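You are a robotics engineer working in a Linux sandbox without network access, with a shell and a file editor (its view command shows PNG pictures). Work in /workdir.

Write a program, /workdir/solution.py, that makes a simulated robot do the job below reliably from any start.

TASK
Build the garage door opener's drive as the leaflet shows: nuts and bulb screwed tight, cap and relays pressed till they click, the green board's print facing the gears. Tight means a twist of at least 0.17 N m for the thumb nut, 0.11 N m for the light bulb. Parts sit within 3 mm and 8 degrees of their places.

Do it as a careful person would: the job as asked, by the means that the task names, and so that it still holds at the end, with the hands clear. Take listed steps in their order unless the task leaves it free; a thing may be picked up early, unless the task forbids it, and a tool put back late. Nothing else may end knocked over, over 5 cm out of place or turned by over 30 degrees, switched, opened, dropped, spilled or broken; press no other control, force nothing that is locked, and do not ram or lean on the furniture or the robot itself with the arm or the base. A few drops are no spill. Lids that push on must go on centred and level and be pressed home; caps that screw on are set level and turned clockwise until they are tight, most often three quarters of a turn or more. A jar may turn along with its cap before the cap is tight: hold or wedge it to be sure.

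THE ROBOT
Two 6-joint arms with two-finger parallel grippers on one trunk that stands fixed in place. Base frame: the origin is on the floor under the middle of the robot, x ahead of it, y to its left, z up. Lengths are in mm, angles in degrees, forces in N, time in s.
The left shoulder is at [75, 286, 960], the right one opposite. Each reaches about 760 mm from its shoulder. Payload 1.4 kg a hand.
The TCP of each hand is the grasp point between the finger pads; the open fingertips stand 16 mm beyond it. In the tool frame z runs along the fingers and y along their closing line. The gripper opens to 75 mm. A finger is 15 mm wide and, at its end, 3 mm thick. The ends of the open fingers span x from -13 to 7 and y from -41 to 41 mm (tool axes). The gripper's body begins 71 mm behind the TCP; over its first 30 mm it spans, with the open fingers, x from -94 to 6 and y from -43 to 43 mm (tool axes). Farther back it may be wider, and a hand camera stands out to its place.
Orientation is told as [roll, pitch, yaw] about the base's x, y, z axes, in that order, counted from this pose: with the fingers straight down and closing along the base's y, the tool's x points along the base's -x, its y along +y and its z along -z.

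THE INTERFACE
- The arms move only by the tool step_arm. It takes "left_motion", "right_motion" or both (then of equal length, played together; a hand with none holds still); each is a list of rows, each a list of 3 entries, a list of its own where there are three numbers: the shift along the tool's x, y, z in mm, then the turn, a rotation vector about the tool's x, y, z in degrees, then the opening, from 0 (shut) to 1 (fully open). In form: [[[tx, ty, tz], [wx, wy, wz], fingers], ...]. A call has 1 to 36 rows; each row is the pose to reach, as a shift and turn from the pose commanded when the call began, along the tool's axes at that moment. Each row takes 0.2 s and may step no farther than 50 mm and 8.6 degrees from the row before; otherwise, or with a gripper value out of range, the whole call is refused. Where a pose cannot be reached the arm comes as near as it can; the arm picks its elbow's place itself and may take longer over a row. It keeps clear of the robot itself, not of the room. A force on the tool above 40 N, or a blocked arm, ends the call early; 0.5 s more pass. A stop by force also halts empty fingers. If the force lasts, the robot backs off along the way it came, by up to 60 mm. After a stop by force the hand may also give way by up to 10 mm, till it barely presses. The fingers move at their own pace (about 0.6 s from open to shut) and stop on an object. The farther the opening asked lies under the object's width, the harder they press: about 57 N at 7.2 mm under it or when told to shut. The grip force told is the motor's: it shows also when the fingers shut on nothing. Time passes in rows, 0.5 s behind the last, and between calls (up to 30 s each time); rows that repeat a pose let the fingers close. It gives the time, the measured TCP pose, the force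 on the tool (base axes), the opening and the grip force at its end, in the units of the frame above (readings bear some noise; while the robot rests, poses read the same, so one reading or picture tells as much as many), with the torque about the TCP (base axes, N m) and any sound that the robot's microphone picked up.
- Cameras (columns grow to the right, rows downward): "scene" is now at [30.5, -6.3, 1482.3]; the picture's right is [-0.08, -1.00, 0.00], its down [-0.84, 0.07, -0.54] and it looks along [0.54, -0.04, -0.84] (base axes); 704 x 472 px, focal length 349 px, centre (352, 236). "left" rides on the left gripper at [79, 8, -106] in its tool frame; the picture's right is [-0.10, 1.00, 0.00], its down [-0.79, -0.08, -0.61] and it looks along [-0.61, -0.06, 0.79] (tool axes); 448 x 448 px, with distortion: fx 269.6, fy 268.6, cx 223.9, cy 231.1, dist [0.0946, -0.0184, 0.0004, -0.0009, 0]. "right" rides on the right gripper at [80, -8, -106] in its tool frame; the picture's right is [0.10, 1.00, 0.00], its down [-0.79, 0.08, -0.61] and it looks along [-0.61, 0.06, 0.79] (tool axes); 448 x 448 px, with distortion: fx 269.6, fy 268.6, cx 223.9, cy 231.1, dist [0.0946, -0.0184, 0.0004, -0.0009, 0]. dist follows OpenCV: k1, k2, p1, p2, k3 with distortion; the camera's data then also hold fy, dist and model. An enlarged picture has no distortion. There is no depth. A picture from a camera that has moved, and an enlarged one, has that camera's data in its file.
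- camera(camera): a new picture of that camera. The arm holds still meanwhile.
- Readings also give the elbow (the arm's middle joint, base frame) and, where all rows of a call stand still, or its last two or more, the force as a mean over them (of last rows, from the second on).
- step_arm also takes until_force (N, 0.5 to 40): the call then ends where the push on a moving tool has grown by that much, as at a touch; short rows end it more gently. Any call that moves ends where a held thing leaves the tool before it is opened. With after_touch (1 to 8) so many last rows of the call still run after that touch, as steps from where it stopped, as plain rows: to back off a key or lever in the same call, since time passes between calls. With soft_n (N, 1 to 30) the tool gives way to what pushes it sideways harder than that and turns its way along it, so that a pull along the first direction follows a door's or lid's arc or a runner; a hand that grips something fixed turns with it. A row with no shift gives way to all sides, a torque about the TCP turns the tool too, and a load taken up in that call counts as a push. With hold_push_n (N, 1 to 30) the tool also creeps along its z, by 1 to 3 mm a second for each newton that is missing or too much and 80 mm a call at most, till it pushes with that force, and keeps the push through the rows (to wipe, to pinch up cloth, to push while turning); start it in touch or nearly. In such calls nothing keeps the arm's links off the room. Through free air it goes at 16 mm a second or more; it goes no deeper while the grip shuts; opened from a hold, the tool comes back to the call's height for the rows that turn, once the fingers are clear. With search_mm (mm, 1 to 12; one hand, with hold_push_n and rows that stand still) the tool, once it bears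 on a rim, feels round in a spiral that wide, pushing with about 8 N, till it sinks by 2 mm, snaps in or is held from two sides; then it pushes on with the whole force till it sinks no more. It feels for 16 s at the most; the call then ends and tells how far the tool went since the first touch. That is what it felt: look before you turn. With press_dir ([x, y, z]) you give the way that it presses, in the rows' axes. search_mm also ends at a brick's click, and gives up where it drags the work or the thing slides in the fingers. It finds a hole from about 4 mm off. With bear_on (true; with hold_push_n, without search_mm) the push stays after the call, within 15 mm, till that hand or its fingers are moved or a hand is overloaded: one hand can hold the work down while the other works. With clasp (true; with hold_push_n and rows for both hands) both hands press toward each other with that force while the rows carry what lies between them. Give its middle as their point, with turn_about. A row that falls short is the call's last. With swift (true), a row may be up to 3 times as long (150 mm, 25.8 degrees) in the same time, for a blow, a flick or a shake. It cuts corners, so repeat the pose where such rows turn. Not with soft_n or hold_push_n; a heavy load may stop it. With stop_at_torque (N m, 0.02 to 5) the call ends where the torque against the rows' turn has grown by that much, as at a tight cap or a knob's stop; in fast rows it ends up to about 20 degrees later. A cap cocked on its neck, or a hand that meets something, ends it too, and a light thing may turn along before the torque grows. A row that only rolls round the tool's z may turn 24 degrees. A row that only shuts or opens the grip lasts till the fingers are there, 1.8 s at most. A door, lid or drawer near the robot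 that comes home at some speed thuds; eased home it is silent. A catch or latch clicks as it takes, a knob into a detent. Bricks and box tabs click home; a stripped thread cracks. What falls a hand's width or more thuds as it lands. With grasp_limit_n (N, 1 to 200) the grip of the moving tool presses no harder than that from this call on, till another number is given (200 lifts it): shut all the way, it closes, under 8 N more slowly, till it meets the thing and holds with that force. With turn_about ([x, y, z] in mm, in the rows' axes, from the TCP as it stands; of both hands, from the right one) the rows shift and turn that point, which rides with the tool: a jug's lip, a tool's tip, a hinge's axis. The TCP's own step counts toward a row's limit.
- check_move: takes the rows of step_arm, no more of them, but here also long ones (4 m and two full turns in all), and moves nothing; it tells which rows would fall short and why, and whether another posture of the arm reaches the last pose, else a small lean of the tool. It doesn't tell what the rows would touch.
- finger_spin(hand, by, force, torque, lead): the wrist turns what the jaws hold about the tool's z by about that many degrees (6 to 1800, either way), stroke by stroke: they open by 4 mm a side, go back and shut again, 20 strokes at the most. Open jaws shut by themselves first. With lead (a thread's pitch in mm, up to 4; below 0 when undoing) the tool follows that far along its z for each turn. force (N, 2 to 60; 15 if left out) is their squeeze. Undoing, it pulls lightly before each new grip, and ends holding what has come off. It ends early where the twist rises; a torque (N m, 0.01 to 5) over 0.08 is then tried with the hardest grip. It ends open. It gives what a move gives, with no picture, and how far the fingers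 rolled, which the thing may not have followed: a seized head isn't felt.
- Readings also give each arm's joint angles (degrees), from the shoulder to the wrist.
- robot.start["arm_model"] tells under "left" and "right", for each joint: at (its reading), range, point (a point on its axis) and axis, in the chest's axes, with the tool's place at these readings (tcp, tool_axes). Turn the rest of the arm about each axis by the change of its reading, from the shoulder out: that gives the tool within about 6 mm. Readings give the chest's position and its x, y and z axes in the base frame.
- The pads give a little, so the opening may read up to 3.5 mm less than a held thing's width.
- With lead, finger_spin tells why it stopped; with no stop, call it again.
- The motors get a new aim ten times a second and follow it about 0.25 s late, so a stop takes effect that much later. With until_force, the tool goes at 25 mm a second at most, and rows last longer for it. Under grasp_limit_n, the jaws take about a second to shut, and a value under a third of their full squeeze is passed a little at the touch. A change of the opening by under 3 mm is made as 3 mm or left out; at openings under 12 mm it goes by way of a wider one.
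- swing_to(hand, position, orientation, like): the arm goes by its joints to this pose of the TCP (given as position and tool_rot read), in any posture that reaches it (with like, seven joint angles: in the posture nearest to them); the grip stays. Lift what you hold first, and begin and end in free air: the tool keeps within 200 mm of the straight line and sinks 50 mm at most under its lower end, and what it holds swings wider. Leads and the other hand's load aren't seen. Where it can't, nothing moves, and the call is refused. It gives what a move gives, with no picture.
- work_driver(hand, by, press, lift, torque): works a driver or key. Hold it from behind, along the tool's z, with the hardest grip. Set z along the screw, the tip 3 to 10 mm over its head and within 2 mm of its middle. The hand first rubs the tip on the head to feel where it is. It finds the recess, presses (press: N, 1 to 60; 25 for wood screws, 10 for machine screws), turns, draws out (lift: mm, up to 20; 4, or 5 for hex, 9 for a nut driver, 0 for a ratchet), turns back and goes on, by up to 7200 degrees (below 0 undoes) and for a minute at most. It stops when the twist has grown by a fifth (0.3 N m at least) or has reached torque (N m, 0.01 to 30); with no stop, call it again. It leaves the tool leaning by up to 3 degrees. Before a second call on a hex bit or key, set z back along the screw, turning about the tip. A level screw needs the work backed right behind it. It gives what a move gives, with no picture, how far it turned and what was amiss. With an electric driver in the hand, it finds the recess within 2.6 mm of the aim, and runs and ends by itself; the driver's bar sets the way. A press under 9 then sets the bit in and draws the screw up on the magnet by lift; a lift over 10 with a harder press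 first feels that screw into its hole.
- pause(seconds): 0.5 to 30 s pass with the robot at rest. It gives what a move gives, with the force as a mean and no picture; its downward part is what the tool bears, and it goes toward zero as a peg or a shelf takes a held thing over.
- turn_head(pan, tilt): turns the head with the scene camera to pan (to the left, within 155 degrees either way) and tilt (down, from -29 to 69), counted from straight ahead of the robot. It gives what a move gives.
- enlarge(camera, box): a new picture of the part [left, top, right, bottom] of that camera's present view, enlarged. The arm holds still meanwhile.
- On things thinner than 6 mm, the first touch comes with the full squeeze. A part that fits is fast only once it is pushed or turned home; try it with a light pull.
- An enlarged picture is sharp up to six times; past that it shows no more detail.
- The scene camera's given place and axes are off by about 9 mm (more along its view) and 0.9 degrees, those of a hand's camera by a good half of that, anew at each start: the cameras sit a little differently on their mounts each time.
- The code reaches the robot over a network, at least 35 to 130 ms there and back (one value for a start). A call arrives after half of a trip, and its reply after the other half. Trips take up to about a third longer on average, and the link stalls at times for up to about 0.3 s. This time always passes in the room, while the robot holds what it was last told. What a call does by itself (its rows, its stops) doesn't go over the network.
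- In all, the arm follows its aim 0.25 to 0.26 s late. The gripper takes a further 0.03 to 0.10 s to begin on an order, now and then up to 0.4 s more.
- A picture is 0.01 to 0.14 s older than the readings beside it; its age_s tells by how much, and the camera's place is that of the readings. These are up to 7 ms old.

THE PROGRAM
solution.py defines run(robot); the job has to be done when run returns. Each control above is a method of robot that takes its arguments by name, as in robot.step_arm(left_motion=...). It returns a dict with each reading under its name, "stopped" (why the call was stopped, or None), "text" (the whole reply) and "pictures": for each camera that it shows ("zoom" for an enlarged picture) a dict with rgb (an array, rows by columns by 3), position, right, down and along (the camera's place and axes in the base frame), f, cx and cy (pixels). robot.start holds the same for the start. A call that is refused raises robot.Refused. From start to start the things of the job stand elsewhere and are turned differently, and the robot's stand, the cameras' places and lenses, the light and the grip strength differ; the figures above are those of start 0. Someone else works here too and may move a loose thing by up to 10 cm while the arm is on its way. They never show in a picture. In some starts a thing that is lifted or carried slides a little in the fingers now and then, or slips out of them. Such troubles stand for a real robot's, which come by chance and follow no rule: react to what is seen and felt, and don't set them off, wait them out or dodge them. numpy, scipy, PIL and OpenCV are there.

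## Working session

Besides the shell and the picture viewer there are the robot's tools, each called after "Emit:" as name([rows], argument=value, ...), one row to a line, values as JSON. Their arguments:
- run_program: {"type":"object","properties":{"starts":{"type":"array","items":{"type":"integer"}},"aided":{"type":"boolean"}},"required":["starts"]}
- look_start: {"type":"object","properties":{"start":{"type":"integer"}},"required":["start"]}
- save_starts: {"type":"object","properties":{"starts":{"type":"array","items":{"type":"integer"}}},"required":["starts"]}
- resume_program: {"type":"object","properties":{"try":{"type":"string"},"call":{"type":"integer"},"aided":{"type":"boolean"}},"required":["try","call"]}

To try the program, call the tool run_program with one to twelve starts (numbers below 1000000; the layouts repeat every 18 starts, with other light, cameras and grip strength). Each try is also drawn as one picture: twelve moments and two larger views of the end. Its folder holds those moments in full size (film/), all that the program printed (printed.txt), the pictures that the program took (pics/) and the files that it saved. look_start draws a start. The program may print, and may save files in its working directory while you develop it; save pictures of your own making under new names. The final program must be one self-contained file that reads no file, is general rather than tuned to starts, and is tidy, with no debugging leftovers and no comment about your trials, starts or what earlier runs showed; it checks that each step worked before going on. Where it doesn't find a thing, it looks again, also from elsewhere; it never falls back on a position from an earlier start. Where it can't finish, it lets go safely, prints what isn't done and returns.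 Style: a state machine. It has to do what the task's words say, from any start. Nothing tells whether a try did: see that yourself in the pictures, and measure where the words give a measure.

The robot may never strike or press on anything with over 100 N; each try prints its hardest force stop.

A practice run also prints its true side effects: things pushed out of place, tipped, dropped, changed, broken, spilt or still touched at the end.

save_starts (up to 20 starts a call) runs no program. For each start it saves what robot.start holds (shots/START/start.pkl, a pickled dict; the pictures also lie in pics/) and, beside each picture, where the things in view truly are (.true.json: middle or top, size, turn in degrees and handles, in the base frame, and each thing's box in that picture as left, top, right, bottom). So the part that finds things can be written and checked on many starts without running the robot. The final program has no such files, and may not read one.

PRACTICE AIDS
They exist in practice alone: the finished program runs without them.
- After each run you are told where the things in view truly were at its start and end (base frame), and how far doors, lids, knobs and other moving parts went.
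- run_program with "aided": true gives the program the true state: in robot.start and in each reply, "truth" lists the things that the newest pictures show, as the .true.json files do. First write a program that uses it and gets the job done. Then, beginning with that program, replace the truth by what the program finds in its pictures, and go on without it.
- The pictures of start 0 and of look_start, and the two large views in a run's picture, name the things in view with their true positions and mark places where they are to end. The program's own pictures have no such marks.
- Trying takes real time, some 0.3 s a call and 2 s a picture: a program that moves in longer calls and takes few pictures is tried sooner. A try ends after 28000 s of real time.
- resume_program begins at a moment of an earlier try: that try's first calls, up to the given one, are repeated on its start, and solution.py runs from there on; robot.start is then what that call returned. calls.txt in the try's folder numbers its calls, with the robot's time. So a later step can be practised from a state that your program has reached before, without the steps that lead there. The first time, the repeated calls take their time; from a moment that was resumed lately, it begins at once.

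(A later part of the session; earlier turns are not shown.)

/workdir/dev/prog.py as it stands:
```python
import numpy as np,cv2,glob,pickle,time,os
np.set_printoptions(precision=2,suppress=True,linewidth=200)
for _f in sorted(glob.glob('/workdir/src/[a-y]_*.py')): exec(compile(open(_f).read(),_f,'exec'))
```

```bash
cd /workdir; wc -l src/* dev/* solution.py; ls runs
```

```text
    138 src/a_geometry.py
    113 src/b_shape.py
    153 src/c_vision.py
    113 src/e_arm.py
      0 dev/__pycache__
     29 dev/bundle.py
     60 dev/chas.py
     22 dev/ex.py
     28 dev/kin0.py
     15 dev/load.py
     13 dev/mont.py
    100 dev/parts.py
      3 dev/prog.py
      6 dev/t.py
     55 solution.py
    848 total
002_start1
003_start0
004_start0
005_start0
005_start1
005_start2
005_start3
006_start0
006_start2
006_start4
006_start9
007_start0
008_start0
008_start1
008_start2
008_start3
008_start4
008_start5
008_start6
008_start7
008_start8
009_start3
009_start6wc: dev/__pycache__: Is a directory
```

```bash
cd /workdir; cat src/a_geometry.py src/b_shape.py
```

```text
# ---------------------------------------------------------------------------------------------
# Geometry: poses are 4 x 4 matrices, lengths are in mm and angles in degrees
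# ---------------------------------------------------------------------------------------------
EX, EY, EZ = np.eye(3)
DEG = np.pi / 180
FINGERS_DOWN = np.diag([-1.0, 1.0, -1.0])


def norm(v):
    return np.linalg.norm(v, axis=-1)


def unit(v):
    v = np.asarray(v, float)
    return v / np.maximum(norm(v), 1e-9)[..., None]


def cross(a, b):
    a, b = np.asarray(a, float), np.asarray(b, float)
    return a[..., [1, 2, 0]] * b[..., [2, 0, 1]] - a[..., [2, 0, 1]] * b[..., [1, 2, 0]]


def rot(vector):
    """The rotation matrix of a rotation vector."""
    return cv2.Rodrigues(np.asarray(vector, float) * DEG)[0]


def rotvec(R):
    """The rotation vectors of rotation matrices."""
    skew = (R[..., [2, 0, 1], [1, 2, 0]] - R[..., [1, 2, 0], [2, 0, 1]]) / 2
    cosine = (R[..., 0, 0] + R[..., 1, 1] + R[..., 2, 2] - 1) / 2
    return unit(skew) * np.arctan2(norm(skew), cosine)[..., None] / DEG


def turns(axis, degrees):
    """Rotation matrices about the x, y or z axis (0, 1, 2), for any array of angles."""
    degrees = np.asarray(degrees, float)
    R = np.zeros(degrees.shape + (3, 3))
    a, b = (axis + 1) % 3, (axis + 2) % 3
    R[..., axis, axis] = 1
    R[..., a, a] = R[..., b, b] = np.cos(degrees * DEG)
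    R[..., b, a] = np.sin(degrees * DEG)
    R[..., a, b] = -R[..., b, a]
    return R


def pose(R=np.eye(3), at=(0, 0, 0)):
    T = np.zeros(np.broadcast_shapes(R.shape[:-2], np.shape(at)[:-1]) + (4, 4))
    T[..., :3, :3], T[..., :3, 3], T[..., 3, 3] = R, at, 1
    return T


def inv(T):
    back = np.swapaxes(T[..., :3, :3], -1, -2)
    return pose(back, -(back @ T[..., :3, 3:])[..., 0])


def apply(T, points):
    """Points moved by one pose, or by each of an array of poses."""
    offset = T[:3, 3] if T.ndim == 2 else T[..., None, :3, 3]
    return np.asarray(points, float) @ np.swapaxes(T[..., :3, :3], -1, -2) + offset


def shifted(T, by):
    return pose(T[..., :3, :3], T[..., :3, 3] + by)


def turned(T, vector, about):
    """T turned about a point; the vector and the point are in T's parent frame."""
    R = rot(vector)
    return pose(R, about - R @ about) @ T


def nudged(T, step):
    """T shifted by step[:3] and turned about its own origin by step[3:], in its parent's axes."""
    return pose(rot(step[3:]) @ T[:3, :3], T[:3, 3] + step[:3])


def difference(A, B):
    """The step that nudges B to A."""
    return np.concatenate([A[..., :3, 3] - B[..., :3, 3], rotvec(A @ inv(B))], -1)


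def angle(a, b):
    return np.arccos(np.clip(unit(a) @ unit(b), -1, 1)) / DEG


def arc(a, b):
    """The shortest rotation vector that takes direction a to direction b."""
    axis = cross(a, b)
    if norm(axis) < 1e-6:
        axis = cross(a, EX if abs(unit(a)[0]) < 0.9 else EY)
    return unit(axis) * angle(a, b)


def heading(v):
    return np.arctan2(v[..., 1], v[..., 0]) / DEG


def level(bearing):
    """The horizontal unit vector of a heading."""
    return np.array([np.cos(bearing * DEG), np.sin(bearing * DEG), 0.0])


def wrap(degrees, period=360):
    return (degrees + period / 2) % period - period / 2


def aim(bearing, lean, roll=0.0):
    """Tool axes: fingers down with the camera behind, leant toward the bearing, then sideways."""
    return turns(2, bearing) @ turns(1, -np.asarray(lean)) @ turns(0, roll) @ FINGERS_DOWN


def from_rpy(rpy):
    return aim(rpy[2], -rpy[1], rpy[0])


def to_rpy(R):
    R = R @ FINGERS_DOWN
    return [heading(R[2, [2, 1]]), -np.arcsin(R[2, 0]) / DEG, heading(R[:, 0])]


def spread(shift, turn):
    """The information matrix of a pose known to so many mm and degrees."""
    return np.diag(1 / np.r_[np.broadcast_to(shift, 3), np.broadcast_to(turn, 3)] ** 2)


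def recentred(information, arm):
    """An information matrix for nudges about a point that lies at arm from the present one."""
    lever = np.eye(6)
    lever[:3, 3:] = cross(arm, np.eye(3)).T * DEG
    return lever.T @ information @ lever


def in_axes(information, R):
    """An information matrix given along the axes R, restated in their parent's axes."""
    both = np.kron(np.eye(2), R[:3, :3])
    return both @ information @ both.T
# ---------------------------------------------------------------------------------------------
# Shapes: the edges that a camera can see of a thing, and the solids that hide or block others
# ---------------------------------------------------------------------------------------------
class Shape:
    def __init__(self, spacing=1.2):
        self.spacing = spacing
        self.edges = np.zeros((0, 7))     # point, tangent, weight
        self.flanks = np.zeros((0, 10))   # point on axis, axis, radius, slope, side, weight
        self.tubes = np.zeros((0, 9))     # foot, axis, length, outer and inner radius
        self.boxes = np.zeros((0, 6))     # lowest and highest corner

    def path(self, points, weight=1.0, closed=False):
        points = np.array(points, float)
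        for a, b in zip(points, np.roll(points, -1, 0) if closed else points[1:]):
            n = max(1, round(np.linalg.norm(b - a) / self.spacing))
            along = a + np.outer((np.arange(n) + 0.5) / n, b - a)
            self.edges = np.r_[self.edges, np.c_[along, np.tile(np.r_[unit(b - a), weight], (n, 1))]]
        return self

    def ring(self, centre, radius, axis=EZ, weight=1.0):
        n = max(14, round(2 * np.pi * radius / self.spacing))
        u = unit(cross(axis, EY))
        phi = np.arange(n)[:, None] * 2 * np.pi / n
        out = np.cos(phi) * u + np.sin(phi) * cross(axis, u)
        self.edges = np.r_[self.edges, np.c_[centre + radius * out, cross(axis, out), np.full(n, weight)]]
        return self

    def lathe(self, profile, at=(0, 0, 0), axis=EZ, bore=0.0, solid=True):
        """A turned body. The profile lists (radius, height, weight of the edge there), upward."""
        at = np.array(at, float)
        for r, h, weight in profile:
            if weight:
                self.ring(at + h * axis, r, axis, weight)
        for (r0, h0, _), (r1, h1, _) in zip(profile, profile[1:]):
            if h1 <= h0:
                continue
            n = max(1, round((h1 - h0) / self.spacing))
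            for t in (np.arange(n) + 0.5) / n:
                row = np.r_[at + (h0 + t * (h1 - h0)) * axis, axis, r0 + t * (r1 - r0), (r1 - r0) / (h1 - h0)]
                self.flanks = np.r_[self.flanks, [np.r_[row, 1, 1], np.r_[row, -1, 1]]]
            if solid:
                self.tube(at + h0 * axis, h1 - h0, min(r0, r1), bore, axis)
        return self

    def tube(self, foot, length, outer, inner=0.0, axis=EZ):
        self.tubes = np.r_[self.tubes, [np.r_[foot, axis, length, outer, inner]]]
        return self

    def box(self, low, high, weight=1.0):
        self.boxes = np.r_[self.boxes, [np.r_[low, high]]]
        if weight:
            corners = [(low[0], low[1]), (high[0], low[1]), (high[0], high[1]), (low[0], high[1])]
            for z in (low[2], high[2]):
                self.path([(*c, z) for c in corners], weight, closed=True)
            for c in corners:
                self.path([(*c, low[2]), (*c, high[2])], weight)
        return self

    def outline(self, eye):
        """Points, tangents and weights of all edges for an eye at this place, hidden or not."""
        centre, axis, (radius, slope, side, weight) = self.flanks[:, :3], self.flanks[:, 3:6], self.flanks[:, 6:].T
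        up = np.sum((eye - centre) * axis, 1)
        out = eye - centre - up[:, None] * axis
        cosine = (radius + slope * up) / np.maximum(np.linalg.norm(out, axis=1), 1e-6)
        out = unit(out)
        out = cosine[:, None] * out + (side * np.sqrt(np.maximum(1 - cosine ** 2, 0)))[:, None] * cross(axis, out)
        flank = np.c_[centre + radius[:, None] * out, unit(axis + slope[:, None] * out), weight * (abs(cosine) < 1)]
        return np.r_[self.edges, flank]

    def hides(self, points, eye, grow=-0.12):
        """Which points the solids, grown by so much, hide from the eye."""
        ray = (points - eye).astype(np.float32)
        end = (1 - 0.3 / np.linalg.norm(ray, axis=1))[:, None]
        hidden = np.zeros(len(points), bool)
        with np.errstate(divide='ignore', invalid='ignore'):
            if len(self.boxes):
                near, far = 0, end
                for k in range(3):
                    a = (self.boxes[:, k] - grow - eye[k]).astype(np.float32) / ray[:, k, None]
                    b = (self.boxes[:, k + 3] + grow - eye[k]).astype(np.float32) / ray[:, k, None]
                    near, far = np.maximum(near, np.minimum(a, b)), np.minimum(far, np.maximum(a, b))
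                hidden |= (near < far).any(1)
            if len(self.tubes):
                axis, (length, outer, inner) = self.tubes[:, 3:6], self.tubes[:, 6:].T
                start = eye - self.tubes[:, :3]
                height, climb = np.sum(start * axis, 1), ray @ axis.T
                start = start - height[:, None] * axis
                a, b = (-grow - height) / climb, (length + grow - height) / climb
                square = np.sum(ray ** 2, 1)[:, None] - climb ** 2
                middle = -(ray @ start.T) / square
                miss = np.sum(start ** 2, 1) - middle ** 2 * square
                half = np.sqrt(((outer + grow) ** 2 - miss) / square)
                near = np.maximum(np.maximum(np.minimum(a, b), middle - half), 0)
                far = np.minimum(np.minimum(np.maximum(a, b), middle + half), end)
                half = np.sqrt((np.where(inner > 0, inner - grow, 0) ** 2 - miss) / square)
                hidden |= ((near < far) & ~((near > middle - half) & (far < middle + half))).any(1)
        return hidden

    def distance(self, points):
        """How far each point is from the nearest solid; bores count as filled."""
        best = np.full(len(points), 1e3)
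        if len(self.boxes):
            out = np.maximum(self.boxes[:, :3] - points[:, None], points[:, None] - self.boxes[:, 3:])
            best = np.min(np.linalg.norm(np.maximum(out, 0), axis=2) + np.minimum(out.max(2), 0), 1)
        if len(self.tubes):
            axis, length, outer = self.tubes[:, 3:6], self.tubes[:, 6], self.tubes[:, 7]
            off = points[:, None] - self.tubes[:, :3]
            height = np.sum(off * axis, 2)
            side = np.sqrt(np.maximum(np.sum(off ** 2, 2) - height ** 2, 0)) - outer
            over = np.maximum(-height, height - length)
            gap = np.hypot(np.maximum(side, 0), np.maximum(over, 0)) + np.minimum(np.maximum(side, over), 0)
            best = np.minimum(best, gap.min(1))
        return best
```

```bash
cd /workdir; cat src/c_vision.py src/e_arm.py
```

```text
# ---------------------------------------------------------------------------------------------
# Vision: shapes are matched to the edges in pictures
# ---------------------------------------------------------------------------------------------
CHANNELS = np.array([[0.33, 0.34, 0.33], [0.7, -0.7, 0], [0.3, 0.3, -0.6]], np.float32)


class View:
    """A picture without distortion, the camera's pose T, and what may stand in the way."""

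    def __init__(self, picture):
        self.rgb = np.asarray(picture['rgb'])
        self.f, self.centre = picture['f'], np.array([picture['cx'], picture['cy']]) - 0.5
        along = unit(picture['along'])
        right = unit(cross(picture['down'], along))
        self.T = pose(np.c_[right, cross(along, right), along], picture['position'])
        self.soft = cv2.GaussianBlur(cv2.transform(self.rgb.astype(np.float32), CHANNELS), (0, 0), 0.7)
        self.free = np.ones(self.rgb.shape[:2], np.uint8)
        self.fields = {}

    def project(self, points):
        local = (points - self.T[:3, 3]) @ self.T[:3, :3]
        return local[..., :2] / np.maximum(local[..., 2:], 1) * self.f + self.centre

    def ray(self, uv):
        uv = (np.asarray(uv, float) - self.centre) / self.f
        return unit(np.concatenate([uv, np.ones_like(uv[..., :1])], -1) @ self.T[:3, :3].T)

    def on_level(self, uv, z):
        ray = self.ray(uv)
        return self.T[:3, 3] + ray * ((z - self.T[2, 3]) / np.minimum(ray[..., 2:], -0.05))

    def shows(self, uv, border=3):
        inside = np.all((uv > border) & (uv < np.array(self.free.shape[::-1]) - 1 - border), 1)
        inside[inside] = self.free[uv[inside, 1].astype(int), uv[inside, 0].astype(int)] > 0
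        return inside

    def edge_field(self, blur):
        """Edge directions as doubled angles, so that parallel edges add up and crossing ones cancel."""
        if blur not in self.fields:
            gx, gy = (cv2.Sobel(self.soft, cv2.CV_32F, *order, scale=1 / 8) for order in ((1, 0), (0, 1)))
            xx, yy, xy = (gx * gx).sum(2), (gy * gy).sum(2), (gx * gy).sum(2)
            faint = (0.035 * (self.soft[..., 0] + 40)) ** 2
            field = np.dstack([xx - yy, 2 * xy]) * (self.free / (xx + yy + faint))[..., None]
            self.fields[blur] = cv2.GaussianBlur(field, (0, 0), blur) * np.float32(np.sqrt(1 + blur ** 2 / 1.5))
        return self.fields[blur]

    def edges_across(self, uv, normal, reach):
        """The offsets and strengths of the four best edges along each normal."""
        steps = np.arange(-reach - 2, reach + 3, dtype=np.float32)
        strip = 0
        for side in (-1.3, 0, 1.3):
            x = uv[:, :1] + steps * normal[:, :1] + side * normal[:, 1:]
            y = uv[:, 1:] + steps * normal[:, 1:] - side * normal[:, :1]
            strip = strip + cv2.remap(self.soft, x.astype(np.float32), y.astype(np.float32), cv2.INTER_LINEAR,
                                      borderMode=cv2.BORDER_REPLICATE) / 3
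        slope = np.sqrt(np.sum((strip[:, 2:] - strip[:, :-2]) ** 2, 2)) / 2
        before, here, after = slope[:, :-2], slope[:, 1:-1], slope[:, 2:]
        offset = steps[2:-2] + 0.5 * (after - before) / np.maximum(2 * here - before - after, 1e-6)
        faint = 0.03 * (strip[:, 2:-2, 0] + 40)
        strength = np.where((here > before) & (here >= after), here ** 2 / (here ** 2 + faint ** 2), 0)
        best = np.argsort(-strength * (1 + here / 500), 1)[:, :4]
        return np.clip(np.take_along_axis(offset, best, 1), -99, 99), np.take_along_axis(strength, best, 1)


def seen_edges(shape, X, view, others=(), most=900):
    """Which samples of the shape's outline the view shows, with their pixels, normals and weights."""
    eye = apply(inv(X), view.T[:3, 3])
    rows = shape.outline(eye)
    points = apply(X, rows[:, :3])
    uv = view.project(points)
    keep = np.flatnonzero(view.shows(uv) & (rows[:, 6] > 0) & ((points - view.T[:3, 3]) @ view.T[:3, 2] > 20))
    if len(keep) > 2 * most:
        keep = keep[(np.arange(2 * most) * 0.6180339 % 1 * len(keep)).astype(int)]
    keep = keep[~shape.hides(rows[keep, :3], eye)]
    for other, T in others:
        back = inv(T)
        keep = keep[~other.hides(apply(back, points[keep]), apply(back, view.T[:3, 3]), 0.3)]
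    tangent = unit(view.project(points[keep] + 0.1 * rows[keep, 3:6] @ X[:3, :3].T) - uv[keep])
    return keep, uv[keep], tangent[:, ::-1] * (1, -1), rows[keep, 6]


def best_shift(view, uv, normal, weight, reach, blur=2.0):
    """The shift in pixels that lays these edge samples best on the picture's edges, and its score."""
    if len(uv) < 10:
        return np.zeros(2), 0.0
    low = np.floor(uv.min(0)).astype(int)
    at = np.rint(uv).astype(int) - low
    stencil = np.zeros((at[:, 1].max() + 1, at[:, 0].max() + 1, 2), np.float32)
    np.add.at(stencil, (at[:, 1], at[:, 0]), weight[:, None] * np.c_[
        normal[:, 0] ** 2 - normal[:, 1] ** 2, 2 * normal[:, 0] * normal[:, 1]])
    field = cv2.copyMakeBorder(view.edge_field(blur), *[reach] * 4, cv2.BORDER_CONSTANT)
    field = field[low[1]:low[1] + stencil.shape[0] + 2 * reach, low[0]:low[0] + stencil.shape[1] + 2 * reach]
    scores = cv2.matchTemplate(field, stencil, cv2.TM_CCORR) / weight.sum()
    _, score, _, where = cv2.minMaxLoc(scores)
    return np.array(where, float) - reach, score


class Match:
    """A fitted pose X, the share of the outline that was found, and the fit's information matrix."""

    def __init__(self, X, score=0.0, count=0, information=np.zeros((6, 6))):
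        self.X, self.score, self.count, self.information = X, score, count, information


def pick_edges(offsets, strengths, moved, width):
    """Each sample's miss to its likeliest edge, and how far that edge is to be trusted."""
    miss = offsets - moved[:, None]
    likely = strengths * np.exp(-0.5 * (miss / width) ** 2)
    best = np.argmax(likely, 1)[:, None]
    return np.take_along_axis(miss, best, 1)[:, 0], np.take_along_axis(likely, best, 1)[:, 0]


def fit(shape, X, views, prior, stiffness, reaches=(10, 5, 3), others=()):
    """Refines the pose X of a shape in one or more views, held toward a prior pose."""
    match = Match(X)
    for reach in reaches:
        slopes, offsets, strengths, weights = [], [], [], []
        for view in views:
            keep, uv, normal, weight = seen_edges(shape, X, view, others)
            if len(keep) < 6:
                continue
            points = apply(X, shape.outline(apply(inv(X), view.T[:3, 3]))[keep, :3])
            local = (points - view.T[:3, 3]) @ view.T[:3, :3]
            pull = np.c_[normal, -np.sum(normal * local[:, :2], 1) / local[:, 2]] * (view.f / local[:, 2:])
            pull = pull @ view.T[:3, :3].T
            slopes.append(np.c_[pull, cross(points - X[:3, 3], pull) * DEG])
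            found = view.edges_across(uv, normal, reach)
            offsets.append(found[0]), strengths.append(found[1]), weights.append(weight)
        if not slopes:
            return match
        J, offsets, strengths, weights = map(np.concatenate, (slopes, offsets, strengths, weights))
        share = min(1.0, 60 * len(slopes) / weights.sum())
        step, back = np.zeros(6), difference(prior, X)
        for width in np.array([0.6, 0.5, 0.4, 0.3, 0.25, 0.25]) * reach:
            miss, trust = pick_edges(offsets, strengths, J @ step, width)
            w = trust * weights * share / (0.6 * width) ** 2
            information = J.T @ (J * w[:, None])
            step += np.linalg.solve(information + stiffness, J.T @ (w * miss) + stiffness @ (back - step))
        X = nudged(X, step)
        trust = pick_edges(offsets, strengths, J @ step, 1.2)[1]
        match = Match(X, trust @ weights / weights.sum(), weights.sum(), information)
    return match


def find(shape, X, view, stiffness, reach, others=()):
    """Like fit, for a shape that may lie up to reach pixels from where X shows it."""
    _, uv, normal, weight = seen_edges(shape, X, view, others)
    if len(uv) < 10:
        return Match(X)
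    middle = uv.mean(0)
    shift, _ = best_shift(view, uv, normal, weight, int(reach))
    X = turned(X, arc(view.ray(middle), view.ray(middle + shift)), view.T[:3, 3])
    return fit(shape, X, [view], X, stiffness, (12, 8, 5, 3), others)
# ---------------------------------------------------------------------------------------------
# Arms: geometry, what the pictures teach about the hand's true place, and soft, sticky joints
# ---------------------------------------------------------------------------------------------
JOINTS = [0, 1, 3, 4, 5, 6]                                   # of the seven readings
STRAIGHT = np.array([0, 0, 0, 0, 90, 0])
STIFFNESS = np.array([80.0, 80, 80, 18, 14, 8]) * DEG         # N m for each degree
FRICTION = np.array([0.25, 0.72, 0.25, 0.25, 0.2, 0.25])      # degrees by which a moving joint trails


class Linkage:
    """Where an arm's joint readings put its tool, and the other way round. Works on arrays."""

    def __init__(self, start, side):
        model = start['arm_model'][side]
        chest = pose(np.array(start['chest axes']).T, start['chest position'])
        self.mirror = np.where([1, 0, 0, 0, 1, 1], -np.sign(model['axis'][0][2]), 1)
        point, q = apply(chest, model['point']), self.angles(model['at'])
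        self.limits = np.sort([self.angles(ends) for ends in np.transpose(model['range'])], 0)
        self.base = np.r_[point[0, :2], point[1, 2]]
        self.shoulder = norm(point[1] - self.base)
        self.upper, self.fore = norm(point[3] - point[1]), norm(point[4] - point[3])
        self.kink = q[1] + q[2] - angle(point[4] - point[3], EZ)
        self.wrist = (point[5] - point[4]) @ turns(2, -q[0]) @ turns(1, q[1:4].sum()) @ EZ
        self.tcp = apply(inv(self.hub(q)), apply(chest, model['tcp']))

    def angles(self, readings):
        """The six joint angles, counted the same way round on both arms."""
        return (np.array(readings)[JOINTS] - STRAIGHT) * self.mirror + STRAIGHT

    def joint_places(self, q):
        """The shoulder, the elbow and the two wrist joints."""
        pitch = np.cumsum(q[..., 1:4], -1) - (0, self.kink, 0)
        links = np.array([self.upper, self.fore, self.wrist])
        zero = np.zeros_like(q[..., :1])
        out = self.shoulder + np.cumsum(np.concatenate([zero, links * np.sin(pitch * DEG)], -1), -1)
        up = np.cumsum(np.concatenate([zero, links * np.cos(pitch * DEG)], -1), -1)
        return self.base + np.stack([out * np.cos(q[..., :1] * DEG), -out * np.sin(q[..., :1] * DEG), up], -1)

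    def hub(self, q):
        R = turns(2, -q[..., 0]) @ turns(1, q[..., 1:4].sum(-1) - 180) @ turns(0, q[..., 4] - 90)
        return pose(R @ turns(2, q[..., 5]) @ FINGERS_DOWN, self.joint_places(q)[..., 3, :])

    def forward(self, q):
        return self.hub(q) @ pose(at=self.tcp)

    def inverse(self, T):
        """The joint angles for tool poses; out of reach, the elbow's angle is not a number."""
        hub = (T @ pose(at=-self.tcp))[..., :3, 3] - self.base
        bearing = heading(hub)
        M = turns(2, -bearing) @ T[..., :3, :3] @ FINGERS_DOWN
        pitch = 180 + np.arctan2(M[..., 0, 2], M[..., 2, 2]) / DEG
        out = norm(hub[..., :2]) - self.shoulder - self.wrist * np.sin(pitch * DEG)
        up = hub[..., 2] - self.wrist * np.cos(pitch * DEG)
        cosine = (out ** 2 + up ** 2 - self.upper ** 2 - self.fore ** 2) / (2 * self.upper * self.fore)
        bend = np.arccos(np.where(abs(cosine) <= 1, cosine, np.nan))
        lift = np.arctan2(out, up) - np.arctan2(self.fore * np.sin(bend), self.upper + self.fore * cosine)
        lift, elbow = lift / DEG, bend / DEG + self.kink
        return np.stack([-bearing, lift, elbow, pitch - lift - elbow, 90 - np.arcsin(M[..., 1, 2].clip(-1, 1)) / DEG,
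                         np.arctan2(M[..., 1, 0], M[..., 1, 1]) / DEG], -1)

    def slack(self, q):
        """How many degrees a posture is from a joint's end, a straight elbow or a folded wrist."""
        low, high = self.limits + [(0, 0, self.kink + 12, 0, 10, 0), (0, 0, -8, 0, -10, 0)]
        return np.nan_to_num(np.minimum(q - low, high - q).min(-1), nan=-99)

    def jacobian(self, q):
        """The tool's nudge for a degree of each joint, in columns."""
        return difference(self.forward(q + 0.01 * np.eye(6)), self.forward(q)).T / 0.01


class Calibration:
    """Where the fingers truly are: joint offsets, a shift of the base and a nudge of the tool, fitted to
    sightings, and what is left over near the newest one."""
    DOUBT = np.r_[1.5, 1.5, 1.5, 3, 3, 3, 12, 12, 12, 4, 4, 4, 1, 1, 1]
    NOISE = spread(1.2, 0.3)

    def __init__(self, linkage):
        self.linkage = linkage
        self.errors = np.zeros(15)
        self.sightings = []
        self.near, self.rest = np.zeros(6), np.zeros(6)

    def modelled(self, q, errors):
        return shifted(self.linkage.forward(q + errors[:6]), errors[6:9]) @ pose(rot(errors[12:]), errors[9:12])

    def leftover(self, q):
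        return self.rest * np.exp(-0.5 * (norm(q - self.near)[..., None] / 30) ** 2)

    def tool(self, q):
        return self.modelled(q + self.leftover(q), self.errors)

    def modelled_joints(self, T):
        T = shifted(T, -self.errors[6:9]) @ inv(pose(rot(self.errors[12:]), self.errors[9:12]))
        return self.linkage.inverse(T) - self.errors[:6]

    def joints(self, T):
        q = self.modelled_joints(T)
        return q - self.leftover(q)

    def learn(self, q, T, information):
        """Takes in that the tool was seen at T while the joints read q."""
        weight = information - information @ np.linalg.solve(information + self.NOISE, information)
        self.sightings = [s for s in self.sightings if norm(s[0] - q) > 8][-60:] + [(q, T, weight)]
        Q, seen, W = map(np.array, zip(*self.sightings))
        for _ in range(3):
            here = self.modelled(Q, self.errors)
            miss = difference(seen, here)
            J = np.stack([difference(self.modelled(Q, self.errors + d), here) for d in 0.01 * np.eye(15)], -1) / 0.01
            trust = 1 / (1 + np.einsum('ni,nij,nj->n', miss, W, miss) / 30)
            JW = np.swapaxes(J, 1, 2) @ W * (trust / trust.max())[:, None, None]
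            self.errors += np.linalg.solve((JW @ J).sum(0) + np.diag(self.DOUBT ** -2),
                                           (JW @ miss[..., None]).sum(0)[:, 0] - self.errors / self.DOUBT ** 2)
        self.near, self.rest = q, np.nan_to_num(self.modelled_joints(T) - q)
```

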